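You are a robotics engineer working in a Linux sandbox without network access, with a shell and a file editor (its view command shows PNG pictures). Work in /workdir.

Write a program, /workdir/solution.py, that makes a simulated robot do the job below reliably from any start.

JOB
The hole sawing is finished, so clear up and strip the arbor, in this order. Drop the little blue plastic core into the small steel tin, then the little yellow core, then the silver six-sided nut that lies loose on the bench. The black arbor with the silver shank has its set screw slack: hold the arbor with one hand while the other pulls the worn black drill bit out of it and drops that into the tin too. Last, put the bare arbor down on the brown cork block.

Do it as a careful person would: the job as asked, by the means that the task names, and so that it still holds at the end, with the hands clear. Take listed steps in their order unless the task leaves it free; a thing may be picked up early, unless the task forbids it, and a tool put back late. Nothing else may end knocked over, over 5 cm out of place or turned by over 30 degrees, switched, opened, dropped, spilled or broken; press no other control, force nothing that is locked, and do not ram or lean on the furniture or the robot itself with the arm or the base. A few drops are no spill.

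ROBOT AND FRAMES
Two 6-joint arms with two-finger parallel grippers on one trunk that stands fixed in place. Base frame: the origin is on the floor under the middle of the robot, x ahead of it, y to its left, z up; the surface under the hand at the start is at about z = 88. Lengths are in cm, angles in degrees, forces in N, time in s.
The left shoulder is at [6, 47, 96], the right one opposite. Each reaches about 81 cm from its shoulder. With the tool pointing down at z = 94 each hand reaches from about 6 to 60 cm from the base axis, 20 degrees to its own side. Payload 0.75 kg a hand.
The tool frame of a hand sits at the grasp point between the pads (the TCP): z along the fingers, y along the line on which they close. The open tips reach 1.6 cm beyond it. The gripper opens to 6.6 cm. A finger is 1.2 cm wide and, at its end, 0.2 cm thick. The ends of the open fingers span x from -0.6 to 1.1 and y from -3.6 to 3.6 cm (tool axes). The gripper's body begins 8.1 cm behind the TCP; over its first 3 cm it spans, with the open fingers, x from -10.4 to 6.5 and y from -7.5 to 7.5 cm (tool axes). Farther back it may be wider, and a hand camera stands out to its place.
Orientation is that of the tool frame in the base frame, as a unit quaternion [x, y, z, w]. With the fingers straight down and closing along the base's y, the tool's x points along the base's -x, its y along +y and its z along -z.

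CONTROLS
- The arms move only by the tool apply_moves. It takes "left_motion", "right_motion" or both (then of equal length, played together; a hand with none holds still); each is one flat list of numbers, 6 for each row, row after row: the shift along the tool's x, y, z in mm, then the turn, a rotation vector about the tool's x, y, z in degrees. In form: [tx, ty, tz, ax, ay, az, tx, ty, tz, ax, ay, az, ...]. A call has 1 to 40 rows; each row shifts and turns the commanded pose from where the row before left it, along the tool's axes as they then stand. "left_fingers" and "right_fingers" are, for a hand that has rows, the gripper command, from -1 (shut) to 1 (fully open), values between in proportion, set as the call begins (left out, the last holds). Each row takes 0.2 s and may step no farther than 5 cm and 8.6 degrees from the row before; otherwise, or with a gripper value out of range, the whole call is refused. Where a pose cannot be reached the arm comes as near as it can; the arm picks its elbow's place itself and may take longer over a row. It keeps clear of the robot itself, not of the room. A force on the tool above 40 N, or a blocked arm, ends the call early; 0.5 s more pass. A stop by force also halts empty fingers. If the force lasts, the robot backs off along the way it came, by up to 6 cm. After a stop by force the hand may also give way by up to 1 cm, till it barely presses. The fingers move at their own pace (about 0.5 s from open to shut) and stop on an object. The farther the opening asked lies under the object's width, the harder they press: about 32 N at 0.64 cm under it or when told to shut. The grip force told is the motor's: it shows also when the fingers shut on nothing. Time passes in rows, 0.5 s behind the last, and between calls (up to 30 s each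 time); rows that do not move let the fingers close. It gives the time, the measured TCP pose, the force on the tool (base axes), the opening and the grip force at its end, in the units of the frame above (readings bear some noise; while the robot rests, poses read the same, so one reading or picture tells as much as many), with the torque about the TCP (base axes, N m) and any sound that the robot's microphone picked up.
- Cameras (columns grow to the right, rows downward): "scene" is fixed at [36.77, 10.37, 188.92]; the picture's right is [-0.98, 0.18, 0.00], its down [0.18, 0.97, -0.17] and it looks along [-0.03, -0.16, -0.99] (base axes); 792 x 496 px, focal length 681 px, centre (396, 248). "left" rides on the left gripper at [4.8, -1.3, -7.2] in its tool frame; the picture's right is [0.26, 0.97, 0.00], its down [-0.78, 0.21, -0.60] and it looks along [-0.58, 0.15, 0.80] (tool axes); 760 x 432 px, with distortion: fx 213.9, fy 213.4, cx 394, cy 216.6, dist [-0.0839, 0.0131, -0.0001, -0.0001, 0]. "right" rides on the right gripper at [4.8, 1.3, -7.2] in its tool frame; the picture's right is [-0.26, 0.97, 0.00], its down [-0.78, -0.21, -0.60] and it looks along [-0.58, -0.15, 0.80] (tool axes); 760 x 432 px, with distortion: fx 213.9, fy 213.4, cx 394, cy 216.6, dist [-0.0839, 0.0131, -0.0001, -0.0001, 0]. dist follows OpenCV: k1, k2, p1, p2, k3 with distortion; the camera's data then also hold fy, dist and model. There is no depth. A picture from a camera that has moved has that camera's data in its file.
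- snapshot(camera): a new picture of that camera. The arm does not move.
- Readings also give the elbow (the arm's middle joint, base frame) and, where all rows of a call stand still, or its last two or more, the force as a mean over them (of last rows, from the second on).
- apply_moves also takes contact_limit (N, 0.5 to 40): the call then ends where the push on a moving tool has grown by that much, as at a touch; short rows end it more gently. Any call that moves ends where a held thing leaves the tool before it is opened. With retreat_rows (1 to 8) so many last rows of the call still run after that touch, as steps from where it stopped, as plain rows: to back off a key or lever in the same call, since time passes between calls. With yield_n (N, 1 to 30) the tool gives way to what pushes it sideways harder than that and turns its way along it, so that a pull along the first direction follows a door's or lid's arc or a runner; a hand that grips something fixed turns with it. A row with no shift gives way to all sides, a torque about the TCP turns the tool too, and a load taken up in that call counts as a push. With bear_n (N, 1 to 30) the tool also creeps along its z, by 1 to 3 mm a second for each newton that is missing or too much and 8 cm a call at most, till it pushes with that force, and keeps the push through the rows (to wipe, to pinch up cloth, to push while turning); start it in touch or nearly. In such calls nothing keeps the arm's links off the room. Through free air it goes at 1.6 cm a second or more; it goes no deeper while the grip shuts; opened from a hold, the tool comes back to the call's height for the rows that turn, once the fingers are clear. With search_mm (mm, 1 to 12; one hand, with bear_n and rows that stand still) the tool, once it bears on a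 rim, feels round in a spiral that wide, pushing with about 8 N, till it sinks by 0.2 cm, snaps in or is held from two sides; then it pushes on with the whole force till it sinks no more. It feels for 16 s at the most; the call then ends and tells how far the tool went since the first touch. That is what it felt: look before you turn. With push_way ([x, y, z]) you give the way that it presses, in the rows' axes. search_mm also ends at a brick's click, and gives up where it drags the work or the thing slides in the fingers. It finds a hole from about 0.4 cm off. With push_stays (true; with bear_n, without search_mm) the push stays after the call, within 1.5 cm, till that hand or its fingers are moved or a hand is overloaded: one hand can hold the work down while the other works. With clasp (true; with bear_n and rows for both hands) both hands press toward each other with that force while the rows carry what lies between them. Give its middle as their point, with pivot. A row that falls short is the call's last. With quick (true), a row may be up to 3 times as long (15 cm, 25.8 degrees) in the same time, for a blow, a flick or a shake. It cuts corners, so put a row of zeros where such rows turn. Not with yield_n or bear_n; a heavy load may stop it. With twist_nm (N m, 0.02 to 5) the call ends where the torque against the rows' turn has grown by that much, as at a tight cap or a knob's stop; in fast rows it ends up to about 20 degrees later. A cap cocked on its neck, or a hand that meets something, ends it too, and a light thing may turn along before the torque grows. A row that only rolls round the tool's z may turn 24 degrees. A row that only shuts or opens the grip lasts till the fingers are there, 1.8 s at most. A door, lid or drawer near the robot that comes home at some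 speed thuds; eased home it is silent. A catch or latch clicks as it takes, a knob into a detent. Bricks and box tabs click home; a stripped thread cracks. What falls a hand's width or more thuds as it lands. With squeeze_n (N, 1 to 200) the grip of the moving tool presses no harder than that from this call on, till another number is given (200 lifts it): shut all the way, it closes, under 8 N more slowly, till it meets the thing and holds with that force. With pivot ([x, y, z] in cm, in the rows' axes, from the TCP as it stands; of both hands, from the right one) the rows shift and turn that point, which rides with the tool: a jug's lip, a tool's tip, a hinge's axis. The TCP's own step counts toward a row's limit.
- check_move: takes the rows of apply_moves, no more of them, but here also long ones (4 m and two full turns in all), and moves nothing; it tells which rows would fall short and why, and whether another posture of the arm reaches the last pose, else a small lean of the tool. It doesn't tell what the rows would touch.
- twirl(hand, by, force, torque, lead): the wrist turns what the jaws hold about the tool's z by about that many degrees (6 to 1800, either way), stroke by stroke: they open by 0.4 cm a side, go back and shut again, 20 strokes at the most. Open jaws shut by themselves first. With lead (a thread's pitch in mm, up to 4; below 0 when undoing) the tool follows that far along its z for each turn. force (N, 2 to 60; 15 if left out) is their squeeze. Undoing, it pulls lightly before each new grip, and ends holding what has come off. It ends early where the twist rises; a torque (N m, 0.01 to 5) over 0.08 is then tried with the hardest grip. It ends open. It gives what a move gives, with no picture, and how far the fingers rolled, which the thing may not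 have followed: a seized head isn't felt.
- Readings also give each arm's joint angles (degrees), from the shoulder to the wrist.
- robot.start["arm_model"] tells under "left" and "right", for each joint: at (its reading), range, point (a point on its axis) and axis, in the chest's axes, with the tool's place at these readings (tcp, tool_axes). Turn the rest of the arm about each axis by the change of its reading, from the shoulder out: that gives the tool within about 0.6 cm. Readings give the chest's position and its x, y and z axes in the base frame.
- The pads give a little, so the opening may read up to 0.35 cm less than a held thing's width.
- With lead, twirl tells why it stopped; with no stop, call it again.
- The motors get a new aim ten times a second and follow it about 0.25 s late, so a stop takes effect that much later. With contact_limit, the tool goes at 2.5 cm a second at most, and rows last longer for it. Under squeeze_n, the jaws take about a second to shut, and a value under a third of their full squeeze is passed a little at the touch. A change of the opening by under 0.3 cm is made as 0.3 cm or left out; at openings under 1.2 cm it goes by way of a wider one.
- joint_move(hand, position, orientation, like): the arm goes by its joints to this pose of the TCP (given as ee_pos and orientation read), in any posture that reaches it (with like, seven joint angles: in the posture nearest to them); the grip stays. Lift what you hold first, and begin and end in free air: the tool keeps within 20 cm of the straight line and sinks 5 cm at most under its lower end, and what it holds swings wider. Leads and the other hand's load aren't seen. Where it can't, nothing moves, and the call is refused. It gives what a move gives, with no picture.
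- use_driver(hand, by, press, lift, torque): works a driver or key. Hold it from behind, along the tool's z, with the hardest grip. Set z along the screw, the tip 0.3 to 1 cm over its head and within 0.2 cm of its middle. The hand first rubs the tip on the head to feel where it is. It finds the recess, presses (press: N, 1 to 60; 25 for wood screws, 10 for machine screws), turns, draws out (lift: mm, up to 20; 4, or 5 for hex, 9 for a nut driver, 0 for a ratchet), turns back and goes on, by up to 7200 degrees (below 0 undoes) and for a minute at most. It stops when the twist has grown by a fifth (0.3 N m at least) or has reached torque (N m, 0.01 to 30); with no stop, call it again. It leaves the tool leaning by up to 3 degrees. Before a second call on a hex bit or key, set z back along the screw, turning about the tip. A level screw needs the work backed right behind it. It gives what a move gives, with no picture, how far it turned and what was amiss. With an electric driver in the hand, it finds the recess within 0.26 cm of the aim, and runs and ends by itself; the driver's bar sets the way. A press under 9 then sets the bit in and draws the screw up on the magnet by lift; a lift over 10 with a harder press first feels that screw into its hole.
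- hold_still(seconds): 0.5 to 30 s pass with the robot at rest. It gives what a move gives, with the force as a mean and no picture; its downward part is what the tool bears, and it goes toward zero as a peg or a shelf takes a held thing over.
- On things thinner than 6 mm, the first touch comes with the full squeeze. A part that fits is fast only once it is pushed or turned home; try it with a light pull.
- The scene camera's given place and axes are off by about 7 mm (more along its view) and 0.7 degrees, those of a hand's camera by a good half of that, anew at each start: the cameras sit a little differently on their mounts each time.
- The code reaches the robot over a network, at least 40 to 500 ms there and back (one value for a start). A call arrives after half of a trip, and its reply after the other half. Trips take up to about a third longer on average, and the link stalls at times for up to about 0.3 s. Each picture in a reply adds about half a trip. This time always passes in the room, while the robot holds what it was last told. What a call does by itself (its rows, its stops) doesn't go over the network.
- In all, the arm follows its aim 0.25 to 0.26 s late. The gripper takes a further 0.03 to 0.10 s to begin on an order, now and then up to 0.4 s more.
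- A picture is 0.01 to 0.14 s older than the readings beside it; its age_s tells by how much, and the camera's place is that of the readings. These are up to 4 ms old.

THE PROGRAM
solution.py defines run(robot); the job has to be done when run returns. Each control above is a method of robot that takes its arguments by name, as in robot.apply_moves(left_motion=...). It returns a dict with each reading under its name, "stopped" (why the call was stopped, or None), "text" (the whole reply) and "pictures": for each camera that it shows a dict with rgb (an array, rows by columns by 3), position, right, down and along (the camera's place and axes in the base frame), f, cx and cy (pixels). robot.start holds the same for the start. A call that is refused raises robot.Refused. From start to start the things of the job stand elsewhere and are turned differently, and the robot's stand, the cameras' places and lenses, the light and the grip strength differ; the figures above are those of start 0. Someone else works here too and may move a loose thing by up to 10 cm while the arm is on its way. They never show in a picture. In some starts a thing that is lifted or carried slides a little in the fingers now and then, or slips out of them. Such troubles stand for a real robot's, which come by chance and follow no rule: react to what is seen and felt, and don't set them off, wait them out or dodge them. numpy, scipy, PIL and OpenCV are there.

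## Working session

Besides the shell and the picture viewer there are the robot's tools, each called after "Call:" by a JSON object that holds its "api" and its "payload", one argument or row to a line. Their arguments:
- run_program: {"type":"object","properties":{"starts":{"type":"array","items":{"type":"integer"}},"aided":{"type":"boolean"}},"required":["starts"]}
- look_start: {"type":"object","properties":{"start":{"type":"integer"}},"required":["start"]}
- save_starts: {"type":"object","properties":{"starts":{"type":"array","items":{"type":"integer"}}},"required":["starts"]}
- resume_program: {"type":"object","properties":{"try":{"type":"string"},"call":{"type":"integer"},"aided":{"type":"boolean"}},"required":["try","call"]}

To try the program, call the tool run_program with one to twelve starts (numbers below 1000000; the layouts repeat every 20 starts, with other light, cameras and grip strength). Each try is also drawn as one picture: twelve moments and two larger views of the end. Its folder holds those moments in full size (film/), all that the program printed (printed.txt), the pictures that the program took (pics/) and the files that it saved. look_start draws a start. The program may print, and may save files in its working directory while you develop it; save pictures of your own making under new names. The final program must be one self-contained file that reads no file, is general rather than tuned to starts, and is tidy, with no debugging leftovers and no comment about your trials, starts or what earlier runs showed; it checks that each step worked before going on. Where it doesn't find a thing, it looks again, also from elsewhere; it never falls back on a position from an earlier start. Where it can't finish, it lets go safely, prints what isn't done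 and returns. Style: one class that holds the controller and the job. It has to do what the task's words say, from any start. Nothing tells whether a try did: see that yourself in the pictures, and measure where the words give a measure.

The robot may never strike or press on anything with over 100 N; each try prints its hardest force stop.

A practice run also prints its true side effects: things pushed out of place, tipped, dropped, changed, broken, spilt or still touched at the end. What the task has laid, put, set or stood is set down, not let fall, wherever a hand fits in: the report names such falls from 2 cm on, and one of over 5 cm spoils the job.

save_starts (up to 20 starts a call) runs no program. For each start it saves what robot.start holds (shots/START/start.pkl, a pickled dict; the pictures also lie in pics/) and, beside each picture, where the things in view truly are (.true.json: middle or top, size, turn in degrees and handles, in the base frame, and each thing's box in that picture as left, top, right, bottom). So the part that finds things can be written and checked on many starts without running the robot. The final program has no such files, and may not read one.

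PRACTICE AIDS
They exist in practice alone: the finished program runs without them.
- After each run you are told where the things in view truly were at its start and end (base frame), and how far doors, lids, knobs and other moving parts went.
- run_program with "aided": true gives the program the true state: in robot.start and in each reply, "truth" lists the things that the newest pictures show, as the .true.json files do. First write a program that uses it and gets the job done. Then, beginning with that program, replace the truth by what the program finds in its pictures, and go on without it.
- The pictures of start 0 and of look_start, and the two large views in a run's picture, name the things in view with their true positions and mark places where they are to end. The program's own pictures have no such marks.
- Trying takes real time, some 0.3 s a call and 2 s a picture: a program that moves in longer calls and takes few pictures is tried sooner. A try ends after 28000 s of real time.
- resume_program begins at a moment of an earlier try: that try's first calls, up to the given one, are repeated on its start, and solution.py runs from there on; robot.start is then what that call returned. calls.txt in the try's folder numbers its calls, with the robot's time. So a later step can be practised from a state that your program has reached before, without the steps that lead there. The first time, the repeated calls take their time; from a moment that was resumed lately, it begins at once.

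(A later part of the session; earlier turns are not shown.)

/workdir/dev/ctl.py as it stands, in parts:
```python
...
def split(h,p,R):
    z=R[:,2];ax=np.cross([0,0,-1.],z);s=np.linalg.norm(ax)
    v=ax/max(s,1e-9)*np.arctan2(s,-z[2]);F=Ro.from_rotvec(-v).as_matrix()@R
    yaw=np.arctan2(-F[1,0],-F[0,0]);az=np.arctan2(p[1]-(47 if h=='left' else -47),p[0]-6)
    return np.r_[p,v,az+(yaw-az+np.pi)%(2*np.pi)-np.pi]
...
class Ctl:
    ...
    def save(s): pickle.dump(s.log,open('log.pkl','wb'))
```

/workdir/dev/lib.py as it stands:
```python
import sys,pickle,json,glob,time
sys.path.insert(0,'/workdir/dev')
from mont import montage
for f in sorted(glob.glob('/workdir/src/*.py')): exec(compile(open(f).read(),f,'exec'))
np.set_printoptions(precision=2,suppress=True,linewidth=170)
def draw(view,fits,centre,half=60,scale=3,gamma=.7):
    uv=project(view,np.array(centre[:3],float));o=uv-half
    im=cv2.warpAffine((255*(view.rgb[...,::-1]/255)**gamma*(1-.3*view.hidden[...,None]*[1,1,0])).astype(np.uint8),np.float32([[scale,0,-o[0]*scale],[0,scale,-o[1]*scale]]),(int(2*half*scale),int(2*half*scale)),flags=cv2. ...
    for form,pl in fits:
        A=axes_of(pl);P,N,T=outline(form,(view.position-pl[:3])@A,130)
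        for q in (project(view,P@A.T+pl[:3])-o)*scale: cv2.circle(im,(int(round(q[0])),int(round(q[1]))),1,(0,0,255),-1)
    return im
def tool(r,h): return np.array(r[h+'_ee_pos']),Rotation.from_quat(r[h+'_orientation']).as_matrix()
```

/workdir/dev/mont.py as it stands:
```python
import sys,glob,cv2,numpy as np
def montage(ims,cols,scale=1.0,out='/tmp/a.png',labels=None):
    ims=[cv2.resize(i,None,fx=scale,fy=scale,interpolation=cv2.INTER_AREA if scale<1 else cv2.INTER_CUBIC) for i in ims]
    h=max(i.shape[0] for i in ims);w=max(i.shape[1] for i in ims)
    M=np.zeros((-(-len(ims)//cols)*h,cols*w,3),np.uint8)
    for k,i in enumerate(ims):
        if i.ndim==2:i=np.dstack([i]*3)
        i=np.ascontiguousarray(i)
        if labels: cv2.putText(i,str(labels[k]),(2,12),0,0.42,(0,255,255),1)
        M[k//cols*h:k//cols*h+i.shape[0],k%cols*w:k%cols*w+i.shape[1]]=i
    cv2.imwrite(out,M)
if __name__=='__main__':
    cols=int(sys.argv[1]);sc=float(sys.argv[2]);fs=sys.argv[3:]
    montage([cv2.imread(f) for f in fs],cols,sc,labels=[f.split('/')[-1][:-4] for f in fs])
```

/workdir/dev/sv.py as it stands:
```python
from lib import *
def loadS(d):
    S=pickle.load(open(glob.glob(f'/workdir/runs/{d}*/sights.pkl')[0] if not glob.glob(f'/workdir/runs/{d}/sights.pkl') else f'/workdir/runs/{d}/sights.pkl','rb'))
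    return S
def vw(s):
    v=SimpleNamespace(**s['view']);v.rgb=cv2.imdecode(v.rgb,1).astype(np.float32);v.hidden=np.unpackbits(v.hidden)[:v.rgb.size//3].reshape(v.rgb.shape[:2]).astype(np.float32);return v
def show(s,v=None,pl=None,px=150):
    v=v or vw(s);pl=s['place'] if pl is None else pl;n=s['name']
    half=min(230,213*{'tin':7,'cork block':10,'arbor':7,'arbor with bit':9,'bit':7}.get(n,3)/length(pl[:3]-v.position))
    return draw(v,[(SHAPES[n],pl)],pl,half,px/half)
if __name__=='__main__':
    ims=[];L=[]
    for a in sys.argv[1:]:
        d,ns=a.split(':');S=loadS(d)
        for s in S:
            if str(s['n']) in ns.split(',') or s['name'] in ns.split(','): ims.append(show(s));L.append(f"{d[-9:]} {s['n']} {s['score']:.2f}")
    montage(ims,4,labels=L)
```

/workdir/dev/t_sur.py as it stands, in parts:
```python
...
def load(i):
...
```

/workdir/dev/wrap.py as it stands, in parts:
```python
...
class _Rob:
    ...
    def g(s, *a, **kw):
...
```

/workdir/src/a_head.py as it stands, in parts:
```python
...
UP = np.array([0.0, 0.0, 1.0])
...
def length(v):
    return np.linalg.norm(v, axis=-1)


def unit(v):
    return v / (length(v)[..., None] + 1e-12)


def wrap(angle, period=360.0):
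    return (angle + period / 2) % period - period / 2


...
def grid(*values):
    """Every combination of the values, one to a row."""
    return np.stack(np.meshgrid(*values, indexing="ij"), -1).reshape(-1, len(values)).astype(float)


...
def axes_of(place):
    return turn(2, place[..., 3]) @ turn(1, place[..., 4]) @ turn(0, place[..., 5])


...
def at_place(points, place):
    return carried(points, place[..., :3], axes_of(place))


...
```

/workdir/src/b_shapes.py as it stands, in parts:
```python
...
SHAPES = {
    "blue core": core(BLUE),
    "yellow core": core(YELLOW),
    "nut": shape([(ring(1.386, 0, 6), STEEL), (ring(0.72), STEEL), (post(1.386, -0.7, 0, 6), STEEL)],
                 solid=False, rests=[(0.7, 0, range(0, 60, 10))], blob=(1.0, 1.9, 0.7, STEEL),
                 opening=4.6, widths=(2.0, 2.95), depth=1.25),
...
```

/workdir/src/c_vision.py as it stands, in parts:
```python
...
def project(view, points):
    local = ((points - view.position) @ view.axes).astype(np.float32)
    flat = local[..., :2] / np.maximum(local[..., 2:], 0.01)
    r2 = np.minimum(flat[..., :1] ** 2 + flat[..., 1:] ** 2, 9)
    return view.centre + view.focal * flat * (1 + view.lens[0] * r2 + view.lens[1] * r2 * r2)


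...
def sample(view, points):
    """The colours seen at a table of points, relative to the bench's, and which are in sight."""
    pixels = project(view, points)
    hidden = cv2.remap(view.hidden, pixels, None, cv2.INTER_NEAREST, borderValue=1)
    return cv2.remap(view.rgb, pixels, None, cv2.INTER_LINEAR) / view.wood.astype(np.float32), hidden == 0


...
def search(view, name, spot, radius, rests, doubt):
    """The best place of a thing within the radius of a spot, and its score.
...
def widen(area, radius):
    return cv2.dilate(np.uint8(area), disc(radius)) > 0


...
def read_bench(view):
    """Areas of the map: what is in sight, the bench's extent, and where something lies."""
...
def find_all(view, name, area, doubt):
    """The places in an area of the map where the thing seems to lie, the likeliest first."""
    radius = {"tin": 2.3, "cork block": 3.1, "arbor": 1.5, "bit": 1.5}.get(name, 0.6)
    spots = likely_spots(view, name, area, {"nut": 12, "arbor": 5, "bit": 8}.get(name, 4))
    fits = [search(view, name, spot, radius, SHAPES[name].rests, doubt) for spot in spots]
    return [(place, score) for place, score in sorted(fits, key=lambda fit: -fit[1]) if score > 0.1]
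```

View /tmp/a.png

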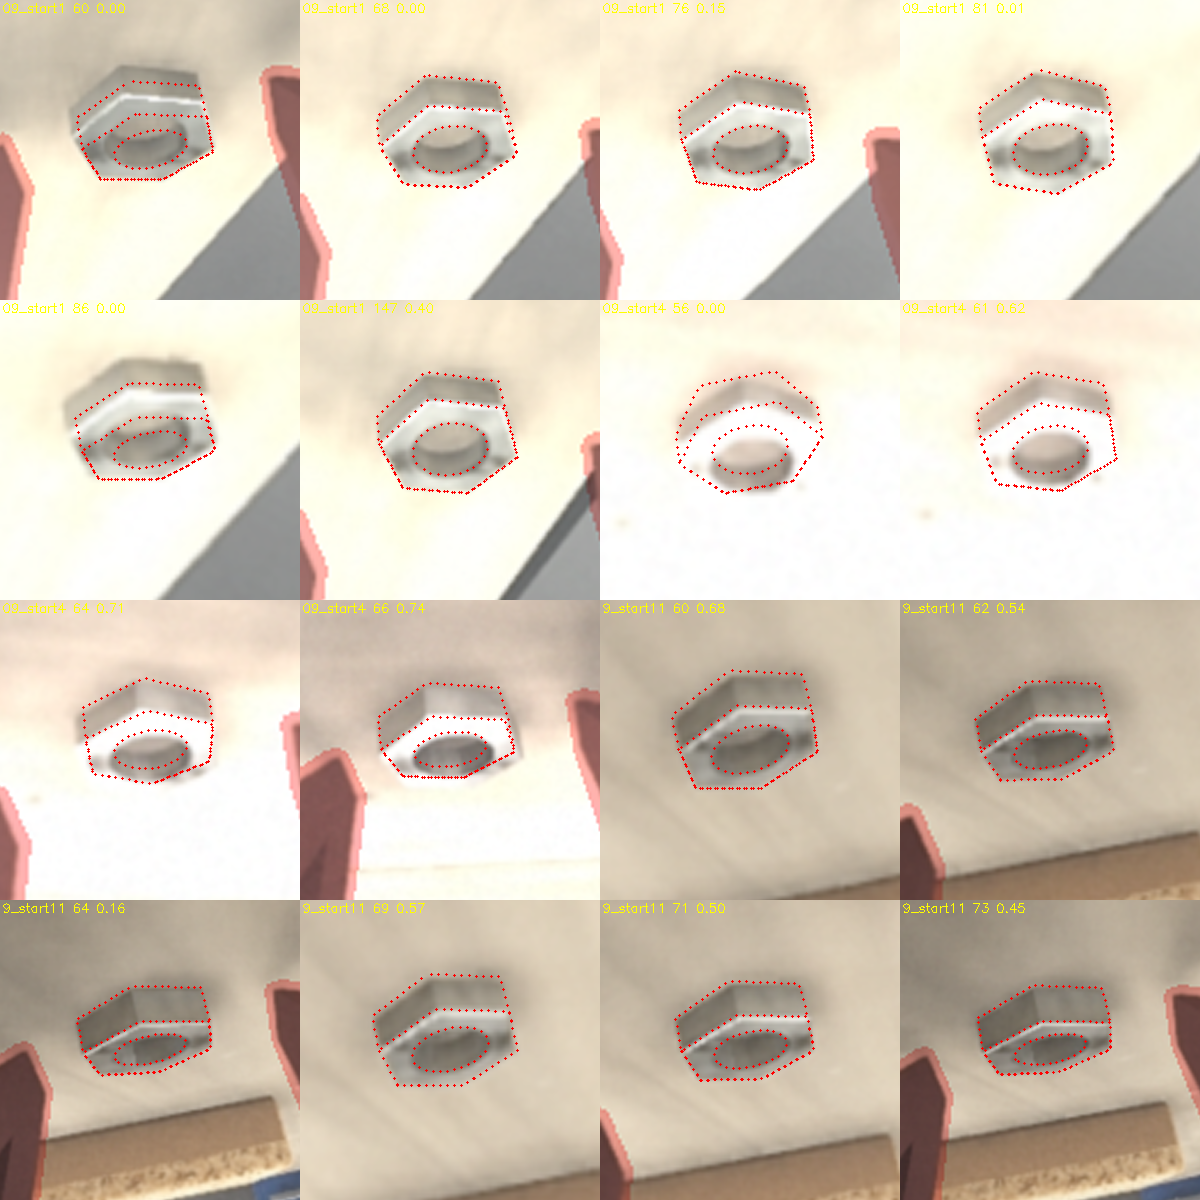

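```bash
cd /workdir/dev; export OMP_NUM_THREADS=1; cat > t_nut2.py <<'E'
from sv import *
_l=likeness
def likeness(view,name,place): return 1.0
import lib
lib.likeness=likeness
search.__globals__['likeness']=likeness
ims=[];L=[]
for d in sorted(glob.glob('/workdir/runs/00[89]*')):
    d=d.split('/')[-1]
    for s in loadS(d):
        if s['name']!='nut': continue
        v=vw(s);pl,sc=search(v,'nut',s['spot'],s['radius'],s['rests'],.8)
        print(d,s['n'],'%.2f -> %.2f like %.2f'%(s['score'],sc,_l(v,'nut',pl)),pl,s['radius'])
        if s['score']<.42: ims.append(show(s,v,pl,100));L.append(f"{d[-7:]} {s['n']} {sc:.2f}")
montage(ims,6,labels=L)
E
python3 t_nut2.py; python3 - <<'E'
import json
for t in json.load(open('/workdir/start0/pics/000_scene.true.json'))['things'] if isinstance(json.load(open('/workdir/start0/pics/000_scene.true.json')),dict) else json.load(open('/workdir/start0/pics/000_scene.true.json')): print(t)
E
```

```text
008_start17 64 0.75 -> 0.75 like 1.00 [33.58 13.25 88.96 16.44 -1.51  1.22] 4.2
008_start17 67 0.77 -> 0.77 like 1.00 [33.62 13.03 89.05 16.86 -0.73  1.47] 1.2
008_start17 69 0.69 -> 0.77 like 0.80 [33.67 12.87 89.09 15.25 -0.33  0.58] 1.2
009_start0 59 0.87 -> 0.87 like 1.00 [ 30.04 -11.26  88.39   3.55   0.37   1.03] 4.2
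009_start0 62 0.84 -> 0.84 like 1.00 [ 29.72 -11.34  88.35  63.79  -0.5    0.74] 1.2
009_start0 65 0.82 -> 0.82 like 1.00 [ 29.64 -11.39  88.45  64.95  -0.77   0.86] 1.2
009_start1 55 0.48 -> 0.74 like 0.57 [25.88  7.89 89.31  0.09  1.77  1.76] 4.2
009_start1 58 0.47 -> 0.76 like 0.54 [25.86  7.56 89.32  0.93  1.13  1.77] 1.2
009_start1 60 0.00 -> 0.74 like 0.00 [25.84  7.53 89.23  1.34  1.9   2.47] 1.2
009_start1 65 0.49 -> 0.81 like 0.43 [25.93  7.77 89.42 61.02  0.07  2.69] 4.2
009_start1 68 0.00 -> 0.79 like 0.00 [25.97  7.52 89.35 59.58 -0.97  2.06] 1.2
009_start1 73 0.70 -> 0.77 like 0.89 [25.85  7.91 89.21 59.56 -1.69  3.48] 4.2
009_start1 76 0.15 -> 0.76 like 0.11 [25.87  7.65 89.26  0.45  1.8   2.07] 1.2
009_start1 81 0.01 -> 0.77 like 0.04 [25.92  7.78 89.38 58.95 -1.09  1.69] 4.2
009_start1 86 0.00 -> 0.78 like 0.00 [26.05  7.89 89.25 60.48 -2.38  2.08] 4.2
009_start1 91 0.00 -> 0.76 like 0.00 [26.03  7.83 89.26 60.44 -1.4   2.19] 4.2
009_start1 100 0.00 -> 0.53 like 0.00 [ 61.05 -17.8   89.31  44.38  -1.44  -0.25] 4.2
009_start1 109 0.00 -> 0.54 like 0.00 [ 61.05 -17.65  89.36  41.52   1.77   0.26] 4.2
009_start1 118 0.00 -> 0.53 like 0.00 [ 61.31 -18.18  89.25  30.31  -3.29  -0.28] 4.2
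009_start1 127 0.03 -> 0.57 like 0.00 [ 61.8  -17.39  88.9   48.75  -0.25  -0.62] 4.2
009_start1 144 0.74 -> 0.74 like 1.00 [25.87  7.77 89.48 58.95  0.37  0.3 ] 4.2
009_start1 147 0.40 -> 0.78 like 0.46 [25.85  7.54 89.33 60.57 -1.05  1.58] 1.2
009_start1 179 0.00 -> 0.53 like 0.00 [ 61.09 -17.8   89.37  23.71  -1.9   -0.37] 4.2
009_start1 188 0.00 -> 0.55 like 0.00 [ 61.04 -17.68  89.3   44.59  -0.56   0.65] 4.2
009_start1 205 0.72 -> 0.72 like 1.00 [25.42  8.6  88.37 -1.85 -1.36 -3.15] 4.2
009_start1 208 0.00 -> 0.78 like 0.00 [26.07  7.67 89.15  1.9   2.28  2.62] 1.2
009_start11 60 0.68 -> 0.77 like 0.87 [33.21 15.22 87.87 22.18 -0.37 -1.07] 4.2
009_start11 62 0.54 -> 0.77 like 0.83 [33.51 15.54 87.88 22.19 -0.97 -1.16] 1.2
009_start11 64 0.16 -> 0.73 like 0.15 [33.55 15.57 88.01 20.35 -0.43 -1.52] 1.2
009_start11 69 0.57 -> 0.76 like 0.74 [33.17 15.21 87.91 23.05  0.2  -1.15] 4.2
009_start11 71 0.50 -> 0.77 like 0.68 [33.48 15.6  87.84 22.79 -0.71 -0.89] 1.2
009_start11 73 0.45 -> 0.72 like 0.62 [33.54 15.57 88.02 21.12 -0.48 -1.64] 1.2
009_start2 60 0.83 -> 0.83 like 1.00 [47.73  2.46 89.39 34.82 -2.03 -0.98] 4.2
009_start2 63 0.85 -> 0.85 like 1.00 [47.99  2.17 89.3  33.66 -2.72 -2.29] 1.2
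009_start2 66 0.83 -> 0.83 like 1.00 [47.72  2.09 89.2  34.91 -3.07 -1.9 ] 1.2
009_start3 55 0.83 -> 0.83 like 1.00 [44.79 -7.91 88.78 34.53 -0.23 -1.1 ] 4.2
009_start3 57 0.82 -> 0.82 like 1.00 [44.67 -7.85 88.81 34.13 -0.38 -1.11] 1.2
009_start3 60 0.76 -> 0.76 like 1.00 [44.67 -7.86 88.76 34.82 -0.66 -2.1 ] 1.2
009_start4 56 0.00 -> 0.57 like 0.00 [38.62  3.7  88.42 21.36 -1.48  1.82] 4.2
009_start4 61 0.62 -> 0.62 like 1.00 [39.21  3.96 88.25 24.33  6.73  1.18] 4.2
009_start4 64 0.71 -> 0.71 like 1.00 [39.45  3.9  88.21 20.65  4.55  2.85] 1.2
009_start4 66 0.74 -> 0.74 like 1.00 [39.32  3.69 88.33 15.74  4.48  0.94] 1.2Traceback (most recent call last):
  File "<stdin>", line 2, in <module>
FileNotFoundError: [Errno 2] No such file or directory: '/workdir/start0/pics/000_scene.true.json'
```

View /tmp/a.png

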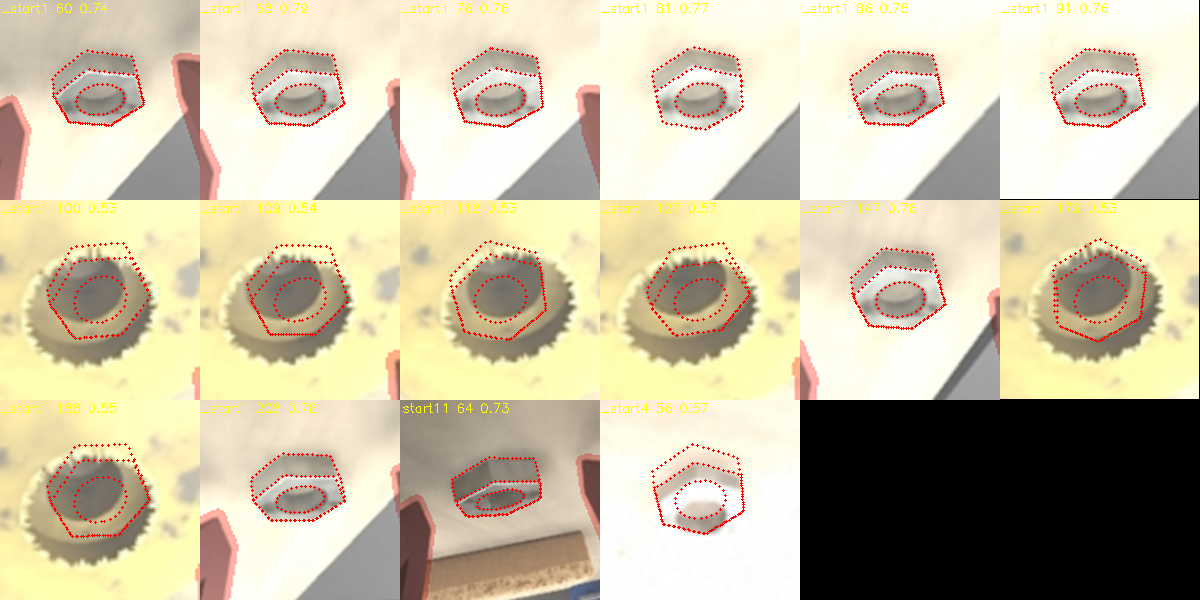

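```bash
cd /workdir; ls shots/1 shots/1/pics 2>/dev/null; python3 - <<'E'
import json,glob
f=glob.glob('/workdir/shots/1/**/*scene*.true.json',recursive=True)[0]
d=json.load(open(f))
for t in (d if isinstance(d,list) else d.get('things',d)): print(str(t)[:230])
E
cat dev/t_nut.py | head -40; ls runs/009_start1 runs/009_start1/pics | head -30
```

```text
shots/1:
pics
start.pkl

shots/1/pics:
000_left.json
000_left.png
000_left.true.json
000_right.json
000_right.png
000_right.true.json
000_scene.json
000_scene.png
000_scene.true.json
{'name': 'plastic core offcut', 'centre': [29.5, -10.3, 89.0], 'size': [1.9, 1.9, 2.0], 'yaw': -113.0, 'tilt': 0, 'foot_top_z': [88.0, 90.0], 'box': [386, 178, 395, 190]}
{'name': 'small tin', 'centre': [49.9, -11.7, 91.0], 'size': [7.6, 7.6, 6.0], 'yaw': -98.0, 'tilt': 0, 'foot_top_z': [88.0, 94.0], 'box': [275, 132, 317, 178]}
{'name': 'plastic core offcut', 'centre': [39.2, -0.7, 89.0], 'size': [1.9, 1.9, 2.0], 'yaw': -7.0, 'tilt': 0, 'foot_top_z': [88.0, 90.0], 'box': [330, 212, 340, 224]}
{'name': 'arbor nut', 'centre': [25.8, 7.1, 88.3], 'size': [2.8, 2.4, 0.7], 'yaw': 6.0, 'tilt': 0, 'foot_top_z': [88.0, 88.7], 'box': [384, 261, 397, 274]}
{'name': 'drill arbor', 'centre': [45.0, 6.0, 89.4], 'size': [3.1, 3.6, 8.1], 'yaw': 0.0, 'tilt': 78, 'foot_top_z': [86.8, 92.0], 'box': [292, 222, 310, 261]}
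{'name': 'worn pilot drill bit', 'centre': [45.0, 1.7, 90.2], 'size': [0.6, 0.6, 8.8], 'yaw': 0.0, 'tilt': 80, 'foot_top_z': [89.2, 91.3], 'box': [302, 201, 309, 223]}
{'name': 'sanding block', 'centre': [37.2, 36.1, 89.5], 'size': [11.0, 6.2, 3.0], 'yaw': 28.0, 'tilt': 0, 'foot_top_z': [88.0, 91.0], 'box': [264, 378, 331, 428]}
{'name': 'nut', 'centre': [49.6, -13.6, 88.8], 'size': [1.9, 1.6, 0.8], 'yaw': -98.0, 'tilt': 0, 'foot_top_z': [88.4, 89.2], 'box': [297, 148, 307, 157]}
{'name': 'nut', 'centre': [51.7, -11.0, 88.8], 'size': [1.9, 1.6, 0.8], 'yaw': -78.0, 'tilt': 0, 'foot_top_z': [88.4, 89.2], 'box': [285, 157, 294, 165]}
{'name': 'steel washer', 'centre': [55.0, 15.0, 88.1], 'size': [2.4, 2.4, 0.2], 'yaw': -90.0, 'tilt': 0, 'foot_top_z': [88.0, 88.2], 'box': [234, 270, 246, 282]}
{'name': 'steel washer', 'centre': [56.2, 11.3, 88.1], 'size': [2.4, 2.4, 0.2], 'yaw': -90.0, 'tilt': 0, 'foot_top_z': [88.0, 88.2], 'box': [234, 252, 246, 263]}
{'name': 'steel washer', 'centre': [55.0, 7.6, 88.1], 'size': [2.4, 2.4, 0.2], 'yaw': -90.0, 'tilt': 0, 'foot_top_z': [88.0, 88.2], 'box': [245, 236, 257, 247]}
{'name': "loose bearing's inner race", 'centre': [55.0, 34.0, 88.5], 'moves': 'turns', 'axis': [0.0, 0.0, 1.0], 'pivot': [55.0, 34.0, 88.0], 'now': -0.0, 'shut_open': [0.0, 360.0], 'box': [206, 366, 215, 376]}
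{'name': 'ball bearing', 'centre': [55.0, 34.0, 88.5], 'size': [3.2, 3.2, 1.0], 'yaw': -90.0, 'tilt': 0, 'foot_top_z': [88.0, 89.0], 'box': [202, 362, 221, 380]}
{'name': 'yellow carriage wheel', 'centre': [60.0, -19.0, 89.5], 'size': [7.6, 7.6, 3.0], 'yaw': 0.0, 'tilt': 0, 'foot_top_z': [88.0, 91.0], 'box': [242, 100, 280, 138]}
{'name': 'fixings drawer', 'centre': [43.8, -16.0, 74.9], 'handles': [[20.9, -16.0, 75.5]], 'moves': 'slides', 'axis': [-1.0, 0.0, 0.0], 'now': 0.0, 'shut_open': [0.0, 34.0], 'box': [421, 165, 439, 216]}
from t_sur import *
O=pickle.load(open('/tmp/O.pkl','rb'));F=[]
for i in range(60):
    v,T=load(i)
    for o in O:
        if o[0]==i and o[1]=='nut':
            pl=o[4];A=axes_of(pl)
            def ring(r,off=0,n=24): 
                c=sample(v,(post(r,0,0,n)[:n]@turn(2,off).T@A.T+pl[:3])[None])[0][0];return c
            L=[np.median(ring(r).mean(1)) for r in(.3,.6,1.0,1.8)]
            c=np.median(ring(1.0),0);h=np.median(ring(.3),0)
            hexa=(ring(1.27,0,6).mean()-ring(1.27,30,6).mean())/(abs(L[2]-L[3])+.1)
            F.append([i,o[3],o[5],o[6][1],*L,np.log(c[2]/c[0]),np.log(h[2]/h[0]),hexa,(L[2]-L[1])/(L[2]-L[0]+1e-3)])
F=np.array(F,float);np.save('/tmp/F.npy',F)
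t=F[F[:,1]==1];f=F[(F[:,1]==0)&(F[:,2]>.8)]
print('nut washer L.3 L.6 L1 L1.8 chroma holechroma hexa holesize');print(np.percentile(t[:,2:],[0,3,10,50,90,100],axis=0));print(len(f));print(np.percentile(f[:,2:],[0,10,50,90,97,100],axis=0))
g=f[(f[:,-1]>.55)&(f[:,6]-f[:,4]>.15)];print(g)
runs/009_start1:
calls.txt
dev.txt
film
film.png
pics
printed.txt
sights.pkl
solution.py

runs/009_start1/pics:
000_left.json
000_left.png
000_right.json
000_right.png
000_scene.json
000_scene.png
007_scene.json
007_scene.png
010_right.json
010_right.png
013_right.json
013_right.png
017_right.json
017_right.png
023_right.json
023_right.png
026_right.json
026_right.png
029_right.json
```

```bash
cd /workdir/dev; export OMP_NUM_THREADS=1; cat > t_nut3.py <<'E'
from sv import *
_l=likeness
def likeness(view,name,place): return 1.0
search.__globals__['likeness']=likeness
R=[]
for d in sorted(glob.glob('/workdir/runs/00[89]*')):
    k=int(d.split('start')[1])%20;d=d.split('/')[-1]
    T=json.load(open(f'/workdir/shots/{k}/pics/000_scene.true.json'));T=T if isinstance(T,list) else T['things']
    for s in loadS(d)[::2]:
        v=vw(s)
        for t in T:
            if t['name'] not in('steel washer','ball bearing','plastic core offcut') : continue
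            c=np.array(t['centre']);D=length(c-v.position)
            if D>26: continue
            uv=project(v,c)
            if (c-v.position)@v.axes[:,2]<3 or not(40<uv[0]<720 and 30<uv[1]<400) or v.hidden[int(uv[1]),int(uv[0])]: continue
            pl,sc=search(v,'nut',c,1.5,SHAPES['nut'].rests,.8)
            R.append((sc,t['name'],D,_l(v,'nut',pl),d,s['n'],show(dict(s,name='nut'),v,pl,100)))
R.sort(key=lambda r:-r[0])
print(len(R))
for r in R[:24]: print('%.2f %s D%.0f like %.2f %s %s'%r[:6])
montage([r[6] for r in R[:18]],6,labels=['%.2f D%.0f'%(r[0],r[2]) for r in R[:18]])
E
python3 t_nut3.py
```

```text
132
0.92 steel washer D23 like 0.43 008_start17 104
0.92 steel washer D25 like 0.31 008_start17 104
0.85 steel washer D17 like 0.61 008_start17 89
0.84 steel washer D15 like 0.00 008_start17 95
0.82 steel washer D18 like 0.32 009_start11 95
0.80 plastic core offcut D9 like 0.00 009_start11 39
0.79 plastic core offcut D15 like 0.00 009_start0 59
0.79 steel washer D17 like 0.00 009_start11 95
0.79 steel washer D22 like 0.00 009_start11 109
0.78 steel washer D15 like 0.00 009_start4 89
0.78 steel washer D15 like 0.63 008_start17 95
0.77 steel washer D24 like 0.02 008_start17 53
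0.76 steel washer D23 like 0.31 009_start2 149
0.76 steel washer D25 like 0.00 009_start11 64
0.76 plastic core offcut D18 like 0.00 008_start17 95
0.75 steel washer D24 like 0.00 008_start17 28
0.74 steel washer D24 like 0.00 008_start17 79
0.74 steel washer D19 like 0.59 008_start17 89
0.74 ball bearing D23 like 0.00 009_start4 121
0.73 plastic core offcut D18 like 0.00 009_start3 7
0.73 steel washer D22 like 0.00 009_start2 149
0.73 plastic core offcut D15 like 0.00 009_start11 7
0.73 steel washer D24 like 0.00 009_start3 60
0.72 plastic core offcut D17 like 0.00 009_start1 7
```

View /tmp/a.png

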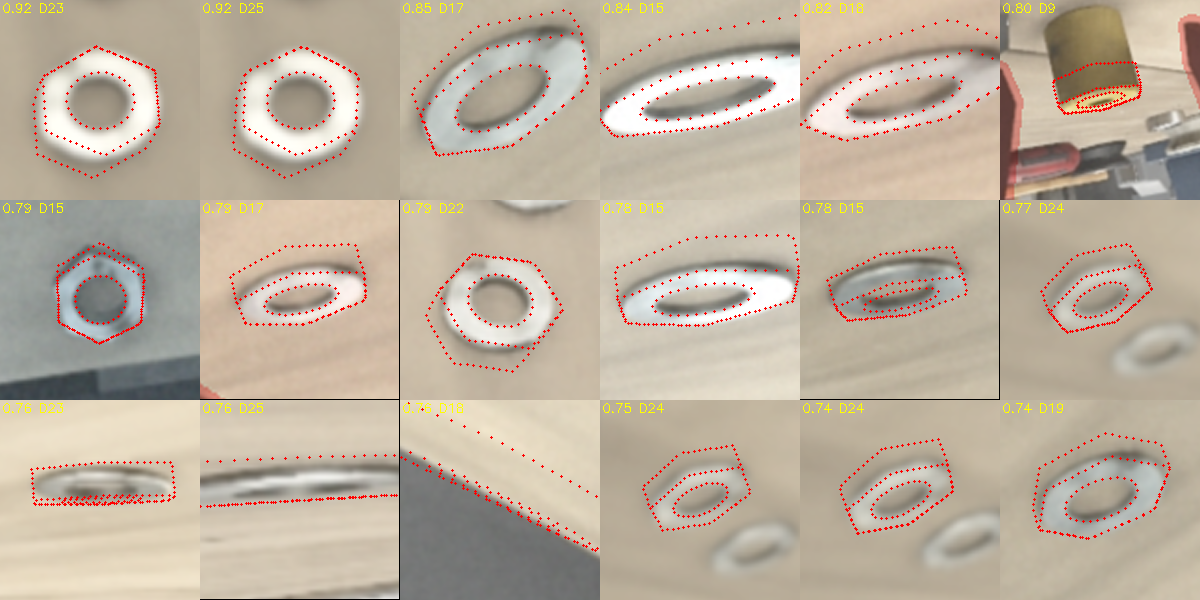

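```bash
cd /workdir/dev; export OMP_NUM_THREADS=1; cat t_sur2.py; cat > t_nut4.py <<'E'
from sv import *
_l=likeness
def likeness(view,name,place): return 1.0
search.__globals__['likeness']=likeness
def hexa(view,place,r0=1.0,r1=1.6,pw=1):
    st=np.arange(-1.7,1.71,.1);P=grid(st,st,[0]).reshape(len(st),len(st),3)
    c,seen=sample(view,at_place(P,place));g=np.gradient(c.mean(-1));g=g[0]+1j*g[1]
    w=abs(g)**pw*seen*(length(P)>r0)*(length(P)<r1)
    return -(w*np.cos(6*np.angle(g))).sum()/(w.sum()+1e-6)
R=[]
for d in sorted(glob.glob('/workdir/runs/00[89]*')):
    k=int(d.split('start')[1])%20;d=d.split('/')[-1]
    T=json.load(open(f'/workdir/shots/{k}/pics/000_scene.true.json'));T=T if isinstance(T,list) else T['things']
    for j,s in enumerate(loadS(d)):
        v=vw(s)
        if s['name']=='nut' and s['spot'][0]<58:
            pl,sc=search(v,'nut',s['spot'],s['radius'],s['rests'],.8);R.append(('nut',d,s['n'],pl,sc,dict(s,name='nut')))
        if j%2: continue
        for t in T:
            if t['name'] not in('steel washer','ball bearing','plastic core offcut') : continue
            c=np.array(t['centre']);D=length(c-v.position)
            if D>26: continue
            uv=project(v,c)
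            if (c-v.position)@v.axes[:,2]<3 or not(40<uv[0]<720 and 30<uv[1]<400) or v.hidden[int(uv[1]),int(uv[0])]: continue
            pl,sc=search(v,'nut',c,1.5,SHAPES['nut'].rests,.8)
            R.append((t['name'],d,s['n'],pl,sc,dict(s,name='nut')))
pickle.dump(R,open('/tmp/R.pkl','wb'))
for pw in(1,2):
  for r0,r1 in((1,1.6),(1.05,1.45),(.9,1.7)):
    H=np.array([hexa(vw(r[5]),r[3],r0,r1,pw) for r in R]);n=np.array([r[0] for r in R])
    print(pw,r0,r1,'nut',np.sort(H[n=='nut'])[[0,1,2,3,10,-1]],'washer',np.sort(H[n=='steel washer'])[::-1][:8])
E
python3 t_nut4.py
```

```text
from t_sur import *
from multiprocessing import Pool
cv2.setNumThreads(1)
names=sys.argv[1].split(',')
def one(i):
    v,T=load(i);T['arbor']=T['arbor with bit'];T['bit']=T['arbor'];seen,ext,cl=read_bench(v);area=widen(ext,1)&(widen(cl,1.5)|(names==["nut"]));out=[]
    for n in names:
        t0=time.time();t=T[n]
        for k,(pl,sc) in enumerate(find_all(v,n,area,.05)):
            c=pl[:3]-UP*{'tin':3,'cork block':1.5}.get(n,0)
            ok=np.linalg.norm(project(v,c)-t['uv'])/6<(2.5 if n in('tin','cork block','arbor') else .8)
            if n=='arbor': ok&=abs(wrap(pl[3]+90))<8
            if 'core' in n: ok&=abs(pl[4])<45
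            out.append((i,n,k,ok,pl,sc,time.time()-t0))
    return out
if __name__=='__main__':
    O=sum(Pool(2).map(one,range(60)),[]);pickle.dump(O,open('/tmp/O.pkl','wb'))
    for n in names:
        a=[o for o in O if o[1]==n]
        if not a: continue
        print(n,'missing',sorted(set(range(60))-{o[0] for o in a if o[3]}),'notfirst',sorted(set(range(60))-{o[0] for o in a if o[3] and o[2]==0}),'time %.1f'%max(o[6] for o in a))
        print('  true',sorted((round(float(o[5]),2),o[0],o[2]) for o in a if o[3])[:8]);print('  false',sorted((round(float(o[5]),2),o[0]) for o in a if not o[3])[::-1][:10])
1 1 1.6 nut [0.17 0.21 0.23 0.25 0.28 0.42] washer [0.93 0.83 0.74 0.52 0.48 0.24 0.24 0.2 ]
1 1.05 1.45 nut [0.15 0.25 0.28 0.29 0.34 0.48] washer [0.94 0.83 0.71 0.52 0.51 0.32 0.18 0.16]
1 0.9 1.7 nut [0.18 0.21 0.21 0.21 0.25 0.39] washer [0.92 0.83 0.74 0.51 0.48 0.2  0.18 0.17]
2 1 1.6 nut [0.12 0.24 0.26 0.28 0.4  0.56] washer [0.96 0.91 0.87 0.66 0.6  0.6  0.39 0.3 ]
2 1.05 1.45 nut [0.08 0.26 0.29 0.33 0.43 0.59] washer [0.96 0.92 0.85 0.67 0.65 0.61 0.28 0.26]
2 0.9 1.7 nut [0.16 0.19 0.25 0.26 0.36 0.51] washer [0.96 0.92 0.86 0.64 0.6  0.55 0.33 0.29]
```

```bash
cd /workdir/dev; export OMP_NUM_THREADS=1; cat > t_nut5.py <<'E'
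from sv import *
from t_sur import load
R=pickle.load(open('/tmp/R.pkl','rb'));V=[vw(r[5]) for r in R]
def hexa(view,place,r0,r1,pw,bl):
    st=np.arange(-2,2.01,.08);P=grid(st,st,[0]).reshape(len(st),len(st),3)
    c,seen=sample(view,at_place(P,place));c=c.mean(-1);c=cv2.GaussianBlur(c,(0,0),bl/.08) if bl else c
    g=cv2.Scharr(c,-1,0,1)+1j*cv2.Scharr(c,-1,1,0)
    w=abs(g)**pw*seen*(length(P)>r0)*(length(P)<r1)
    return -(w*np.cos(6*np.angle(g))).sum()/(w.sum()+1e-6)
n=np.array([r[0] for r in R]);el=np.array([np.degrees(np.arcsin(unit(v.position-r[3][:3])[2])) for v,r in zip(V,R)])
print(np.sort(el[n=='nut']).round())
for bl in(0,.06,.1):
 for pw in(1,2):
  for r0,r1 in((1,1.6),(1.05,1.45),(1.05,1.9)):
    H=np.array([hexa(v,r[3],r0,r1,pw,bl) for v,r in zip(V,R)])
    print(bl,pw,r0,r1,'nut',np.sort(H[n=='nut'])[[0,1,2,3,10,-1]],'washer',np.sort(H[(n=='steel washer')&(el>22)])[::-1][:6],'other',np.sort(H[(n!='nut')&(n!='steel washer')&(el>22)])[::-1][:4])
E
python3 t_nut5.py; cat t_sur.py | head -30
```

```text
[22. 23. 23. 28. 28. 28. 28. 28. 31. 32. 32. 33. 33. 33. 33. 34. 34. 35. 35. 35. 35. 37. 38. 38. 38. 38. 39. 41. 43. 43. 43. 44. 44. 51. 56. 63.]
0 1 1 1.6 nut [0.18 0.21 0.22 0.25 0.32 0.51] washer [0.21 0.19 0.18 0.17 0.17 0.16] other [0.8  0.72 0.67 0.57]
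0 1 1.05 1.45 nut [0.17 0.23 0.3  0.31 0.37 0.55] washer [0.19 0.16 0.15 0.15 0.14 0.14] other [0.82 0.75 0.67 0.59]
0 1 1.05 1.9 nut [0.14 0.22 0.22 0.23 0.31 0.46] washer [0.19 0.16 0.16 0.15 0.14 0.13] other [0.76 0.69 0.65 0.59]
0 2 1 1.6 nut [0.16 0.24 0.28 0.3  0.46 0.63] washer [0.38 0.35 0.25 0.24 0.21 0.19] other [0.91 0.9  0.86 0.68]
0 2 1.05 1.45 nut [0.12 0.26 0.35 0.35 0.48 0.64] washer [0.35 0.31 0.27 0.25 0.19 0.17] other [0.92 0.9  0.84 0.69]
0 2 1.05 1.9 nut [0.12 0.27 0.32 0.33 0.47 0.62] washer [0.3  0.25 0.24 0.22 0.21 0.17] other [0.91 0.9  0.87 0.7 ]
0.06 1 1 1.6 nut [0.16 0.19 0.19 0.23 0.31 0.44] washer [0.21 0.2  0.19 0.17 0.15 0.14] other [0.84 0.73 0.67 0.56]
0.06 1 1.05 1.45 nut [0.14 0.25 0.26 0.27 0.37 0.49] washer [0.22 0.17 0.15 0.14 0.14 0.13] other [0.86 0.76 0.68 0.59]
0.06 1 1.05 1.9 nut [0.12 0.17 0.19 0.24 0.3  0.4 ] washer [0.18 0.18 0.15 0.14 0.14 0.14] other [0.8  0.68 0.65 0.59]
0.06 2 1 1.6 nut [0.14 0.26 0.26 0.32 0.4  0.54] washer [0.39 0.28 0.24 0.24 0.21 0.2 ] other [0.92 0.92 0.87 0.63]
0.06 2 1.05 1.45 nut [0.1  0.29 0.34 0.37 0.44 0.57] washer [0.32 0.31 0.25 0.24 0.18 0.17] other [0.92 0.92 0.86 0.68]
0.06 2 1.05 1.9 nut [0.1  0.28 0.3  0.34 0.42 0.55] washer [0.27 0.24 0.23 0.21 0.18 0.17] other [0.92 0.91 0.88 0.67]
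0.1 1 1 1.6 nut [0.14 0.15 0.15 0.21 0.27 0.37] washer [0.22 0.2  0.18 0.17 0.15 0.15] other [0.86 0.71 0.66 0.59]
0.1 1 1.05 1.45 nut [0.12 0.2  0.21 0.24 0.34 0.45] washer [0.23 0.18 0.15 0.15 0.13 0.13] other [0.88 0.75 0.67 0.6 ]
0.1 1 1.05 1.9 nut [0.1  0.14 0.15 0.21 0.27 0.35] washer [0.17 0.16 0.15 0.15 0.14 0.14] other [0.83 0.67 0.64 0.56]
0.1 2 1 1.6 nut [0.12 0.23 0.26 0.27 0.33 0.49] washer [0.39 0.29 0.24 0.21 0.2  0.17] other [0.93 0.91 0.86 0.7 ]
0.1 2 1.05 1.45 nut [0.08 0.3  0.3  0.31 0.38 0.54] washer [0.32 0.32 0.25 0.22 0.18 0.17] other [0.93 0.92 0.85 0.69]
0.1 2 1.05 1.9 nut [0.08 0.26 0.26 0.27 0.35 0.48] washer [0.27 0.22 0.22 0.2  0.19 0.17] other [0.93 0.9  0.87 0.68]
from lib import *
NM={'small tin':'tin','arbor nut':'nut','drill arbor':'arbor with bit','sanding block':'cork block'}
def load(i):
    s=pickle.load(open(f'/workdir/shots/{i}/start.pkl','rb'));v=view_of(s['pictures']['scene']);take_wood_colour(v,(48,-3),18)
    T={};cores=[]
    for t in json.load(open(f'/workdir/shots/{i}/pics/000_scene.true.json'))['things']:
        if 'box' not in t: continue
        b=t['box'];t['uv']=np.array([b[0]+b[2],b[1]+b[3]])/2
        if t['name'] in NM:T[NM[t['name']]]=t
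        if t['name'].startswith('plastic core'):
            c=v.rgb[b[1]:b[3]+1,b[0]:b[2]+1].reshape(-1,3).mean(0)/v.wood
            T['blue core' if c[2]>c[0] else 'yellow core']=t
    return v,T
if __name__=='__main__':
    R={};ims=[]
    for i in range(60):
        v,T=load(i);ext,bare=bench_map(v)
        if i<12:
            c,_=sample(v,MAP+BENCH*UP);im=np.clip(c*v.wood,0,255).astype(np.uint8)[...,::-1].copy();im[~ext]//=3;im[ext&~bare,2]=255;ims.append(im[::-1,::-1])
        for n,t in T.items():
            sp=likely_spots(v,n,ext,30);d=np.linalg.norm(project(v,sp+UP*(BENCH+SHAPES[n].rests[0][0]))-t['uv'],axis=1)/6
            k=np.flatnonzero(d<(3 if n in('tin','cork block','arbor with bit') else 1.2));R.setdefault(n,[]).append((i,k[0] if len(k) else 99))
    for n in R: print(n,len(R[n]),[(i,int(k)) for i,k in R[n] if k>1])
    montage(ims,3)
```

```bash
cd /workdir/dev; export OMP_NUM_THREADS=1; cat > t_nut6.py <<'E'
from sv import *
R=pickle.load(open('/tmp/R.pkl','rb'));V=[vw(r[5]) for r in R]
def hexa(view,place,r0=1.05,r1=1.45,pw=1):
    st=np.arange(-2,2.01,.08);P=grid(st,st,[0]).reshape(len(st),len(st),3)
    c,seen=sample(view,at_place(P,place));c=c.mean(-1)
    g=cv2.Scharr(c,-1,0,1)+1j*cv2.Scharr(c,-1,1,0)
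    w=abs(g)**pw*seen*(length(P)>r0)*(length(P)<r1)
    return -(w*np.cos(6*np.angle(g))).sum()/(w.sum()+1e-6)
def wall(view,place):
    eye=(view.position-place[:3])@axes_of(place)
    a=np.radians(np.arange(0,360,5));u=np.c_[np.cos(a),np.sin(a),0*a];r=1.2/np.cos(np.radians(wrap(np.degrees(a)-30,60)))
    k=u@unit(eye*[1,1,0])>.5;u=u[k];r=r[k,None]
    c,seen=sample(view,at_place(np.stack([u*r-.2*UP,u*r-.5*UP,u*(r+.35)-.7*UP]),place));c=c.mean(-1)
    return np.median(np.minimum(c[2]-c[0],c[2]-c[1])/c[2]),np.median(np.minimum(c[0]-c[2],c[1]-c[2])/c[2])
n=np.array([r[0] for r in R]);el=np.array([np.degrees(np.arcsin(unit(v.position-r[3][:3])[2])) for v,r in zip(V,R)])
H=np.array([hexa(v,r[3]) for v,r in zip(V,R)]);W=np.array([wall(v,r[3]) for v,r in zip(V,R)]);S=np.array([r[4] for r in R])
for k,m in(('nut',n=='nut'),('washer',(n=='steel washer')&(el>22))):
    i=np.flatnonzero(m);i=i[np.argsort(W[i,0])]
    print(k);print(np.c_[H[i],W[i],S[i],el[i]][:12] if k=='nut' else np.c_[H[i],W[i],S[i],el[i]][-12:]);print(np.sort(W[i,1])[-8:])
E
python3 t_nut6.py
```

```text
nut
[[ 0.43  0.04 -0.18  0.83 28.37]
 [ 0.17  0.06 -0.11  0.57 44.1 ]
 [ 0.33  0.13 -0.23  0.74 31.86]
 [ 0.38  0.13 -0.22  0.76 33.58]
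 [ 0.46  0.14 -0.27  0.85 33.19]
 [ 0.37  0.17 -0.31  0.83 33.91]
 [ 0.52  0.19 -0.29  0.74 35.07]
 [ 0.32  0.23 -0.29  0.71 34.76]
 [ 0.53  0.23 -0.36  0.78 27.71]
 [ 0.51  0.24 -0.38  0.77 28.13]
 [ 0.55  0.25 -0.29  0.72 22.85]
 [ 0.48  0.26 -0.37  0.76 34.82]]
[-0.29 -0.29 -0.29 -0.27 -0.23 -0.22 -0.18 -0.11]
washer
[[-0.02  0.07 -0.34  0.78 24.02]
 [-0.15  0.07 -0.16  0.72 32.56]
 [-0.07  0.07 -0.36  0.84 23.93]
 [-0.11  0.08 -0.16  0.68 33.34]
 [ 0.11  0.08 -0.17  0.62 33.45]
 [-0.02  0.08 -0.23  0.68 30.  ]
 [ 0.07  0.09 -0.17  0.72 32.6 ]
 [-0.14  0.09 -0.27  0.79 46.38]
 [ 0.08  0.09 -0.26  0.74 40.14]
 [ 0.1   0.1  -0.33  0.82 26.79]
 [-0.03  0.13 -0.33  0.85 45.46]
 [ 0.04  0.16 -0.38  0.78 23.37]]
[-0.11 -0.1  -0.1  -0.1  -0.09 -0.09 -0.01 -0.  ]/workdir/dev/t_nut6.py:14: RuntimeWarning: divide by zero encountered in divide
  return np.median(np.minimum(c[2]-c[0],c[2]-c[1])/c[2]),np.median(np.minimum(c[0]-c[2],c[1]-c[2])/c[2])
/workdir/dev/t_nut6.py:14: RuntimeWarning: invalid value encountered in divide
  return np.median(np.minimum(c[2]-c[0],c[2]-c[1])/c[2]),np.median(np.minimum(c[0]-c[2],c[1]-c[2])/c[2])
```

```bash
cd /workdir/dev; export OMP_NUM_THREADS=1; sed -i 's/ext,bare=bench_map(v)/continue/' t_sur.py; cat > t_nut7.py <<'E'
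from t_sur import *
from multiprocessing import Pool
cv2.setNumThreads(1)
_l=likeness
search.__globals__['likeness']=lambda *a:1.0
def hexa(view,place,r0=1.05,r1=1.45,pw=1):
    st=np.arange(-2,2.01,.08);P=grid(st,st,[0]).reshape(len(st),len(st),3)
    c,seen=sample(view,at_place(P,place));c=c.mean(-1)
    g=cv2.Scharr(c,-1,0,1)+1j*cv2.Scharr(c,-1,1,0)
    w=abs(g)**pw*seen*(length(P)>r0)*(length(P)<r1)
    return -(w*np.cos(6*np.angle(g))).sum()/(w.sum()+1e-6)
def one(i):
    v,T=load(i);seen,ext,cl=read_bench(v);out=[]
    for pl,sc in find_all(v,'nut',widen(ext,1),.05):
        ok=np.linalg.norm(project(v,pl[:3])-T['nut']['uv'])/6<.8
        out.append((i,ok,sc,_l(v,'nut',pl),hexa(v,pl),hexa(v,pl,1.0,1.6,2),*pl))
    return out
O=np.array(sum(Pool(2).map(one,range(60)),[]));np.save('/tmp/N.npy',O)
t=O[O[:,1]==1];print(len(t));print(t[np.argsort(t[:,4])][:12,:8])
f=O[(O[:,1]==0)&(O[:,3]*O[:,2]>.2)];print(f[np.argsort(-f[:,3]*f[:,2])][:20,:8])
E
python3 t_nut7.py
```

```text
60
[[  7.     1.     0.82   0.51   0.05   0.02  26.87   1.74]
 [ 42.     1.     0.97   1.     0.12   0.15  48.98   0.86]
 [ 41.     1.     0.98   1.     0.15   0.16  26.51   5.78]
 [ 44.     1.     0.97   1.     0.22   0.21  38.71   5.19]
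 [ 15.     1.     0.96   1.     0.25   0.25  45.1   -3.37]
 [ 11.     1.     0.85   1.     0.25   0.31  34.75  15.93]
 [ 23.     1.     0.95   1.     0.28   0.31  45.76  -8.18]
 [ 58.     1.     0.99   1.     0.28   0.3   32.08   3.92]
 [  9.     1.     0.98   1.     0.29   0.31  35.57  10.26]
 [ 12.     1.     0.93   1.     0.3    0.32  37.74 -13.45]
 [ 40.     1.     0.81   1.     0.3    0.35  29.57 -11.66]
 [  5.     1.     0.95   1.     0.3    0.35  31.17 -11.19]]
[[45.    0.    0.83  0.86  0.12  0.13 59.26 -7.71]
 [17.    0.    0.72  0.73  0.53  0.55 44.24  5.78]
 [45.    0.    0.87  0.55  0.11  0.12 59.18 -0.22]
 [40.    0.    0.79  0.57  0.07  0.05 60.89 -3.38]
 [40.    0.    0.75  0.57  0.03  0.03 59.68 -7.05]
 [40.    0.    0.92  0.42  0.04  0.04 59.66 18.88]
 [ 9.    0.    0.97  0.33  0.2   0.25 57.94  2.69]
 [16.    0.    0.89  0.36  0.03  0.06 56.55 -7.35]
 [40.    0.    0.81  0.38  0.02 -0.03 59.72  0.32]
 [55.    0.    0.91  0.34  0.18  0.25 64.12 -1.77]
 [42.    0.    0.96  0.29  0.06  0.1  60.67  0.3 ]
 [14.    0.    0.94  0.28  0.06  0.06 57.29 -3.29]
 [11.    0.    0.96  0.26  0.05  0.1  56.15  8.06]
 [20.    0.    0.89  0.26  0.02  0.01 62.76 -4.82]
 [24.    0.    0.94  0.24 -0.01 -0.03 55.51 -3.72]
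 [49.    0.    0.94  0.23  0.22  0.23 59.2  11.07]]
```

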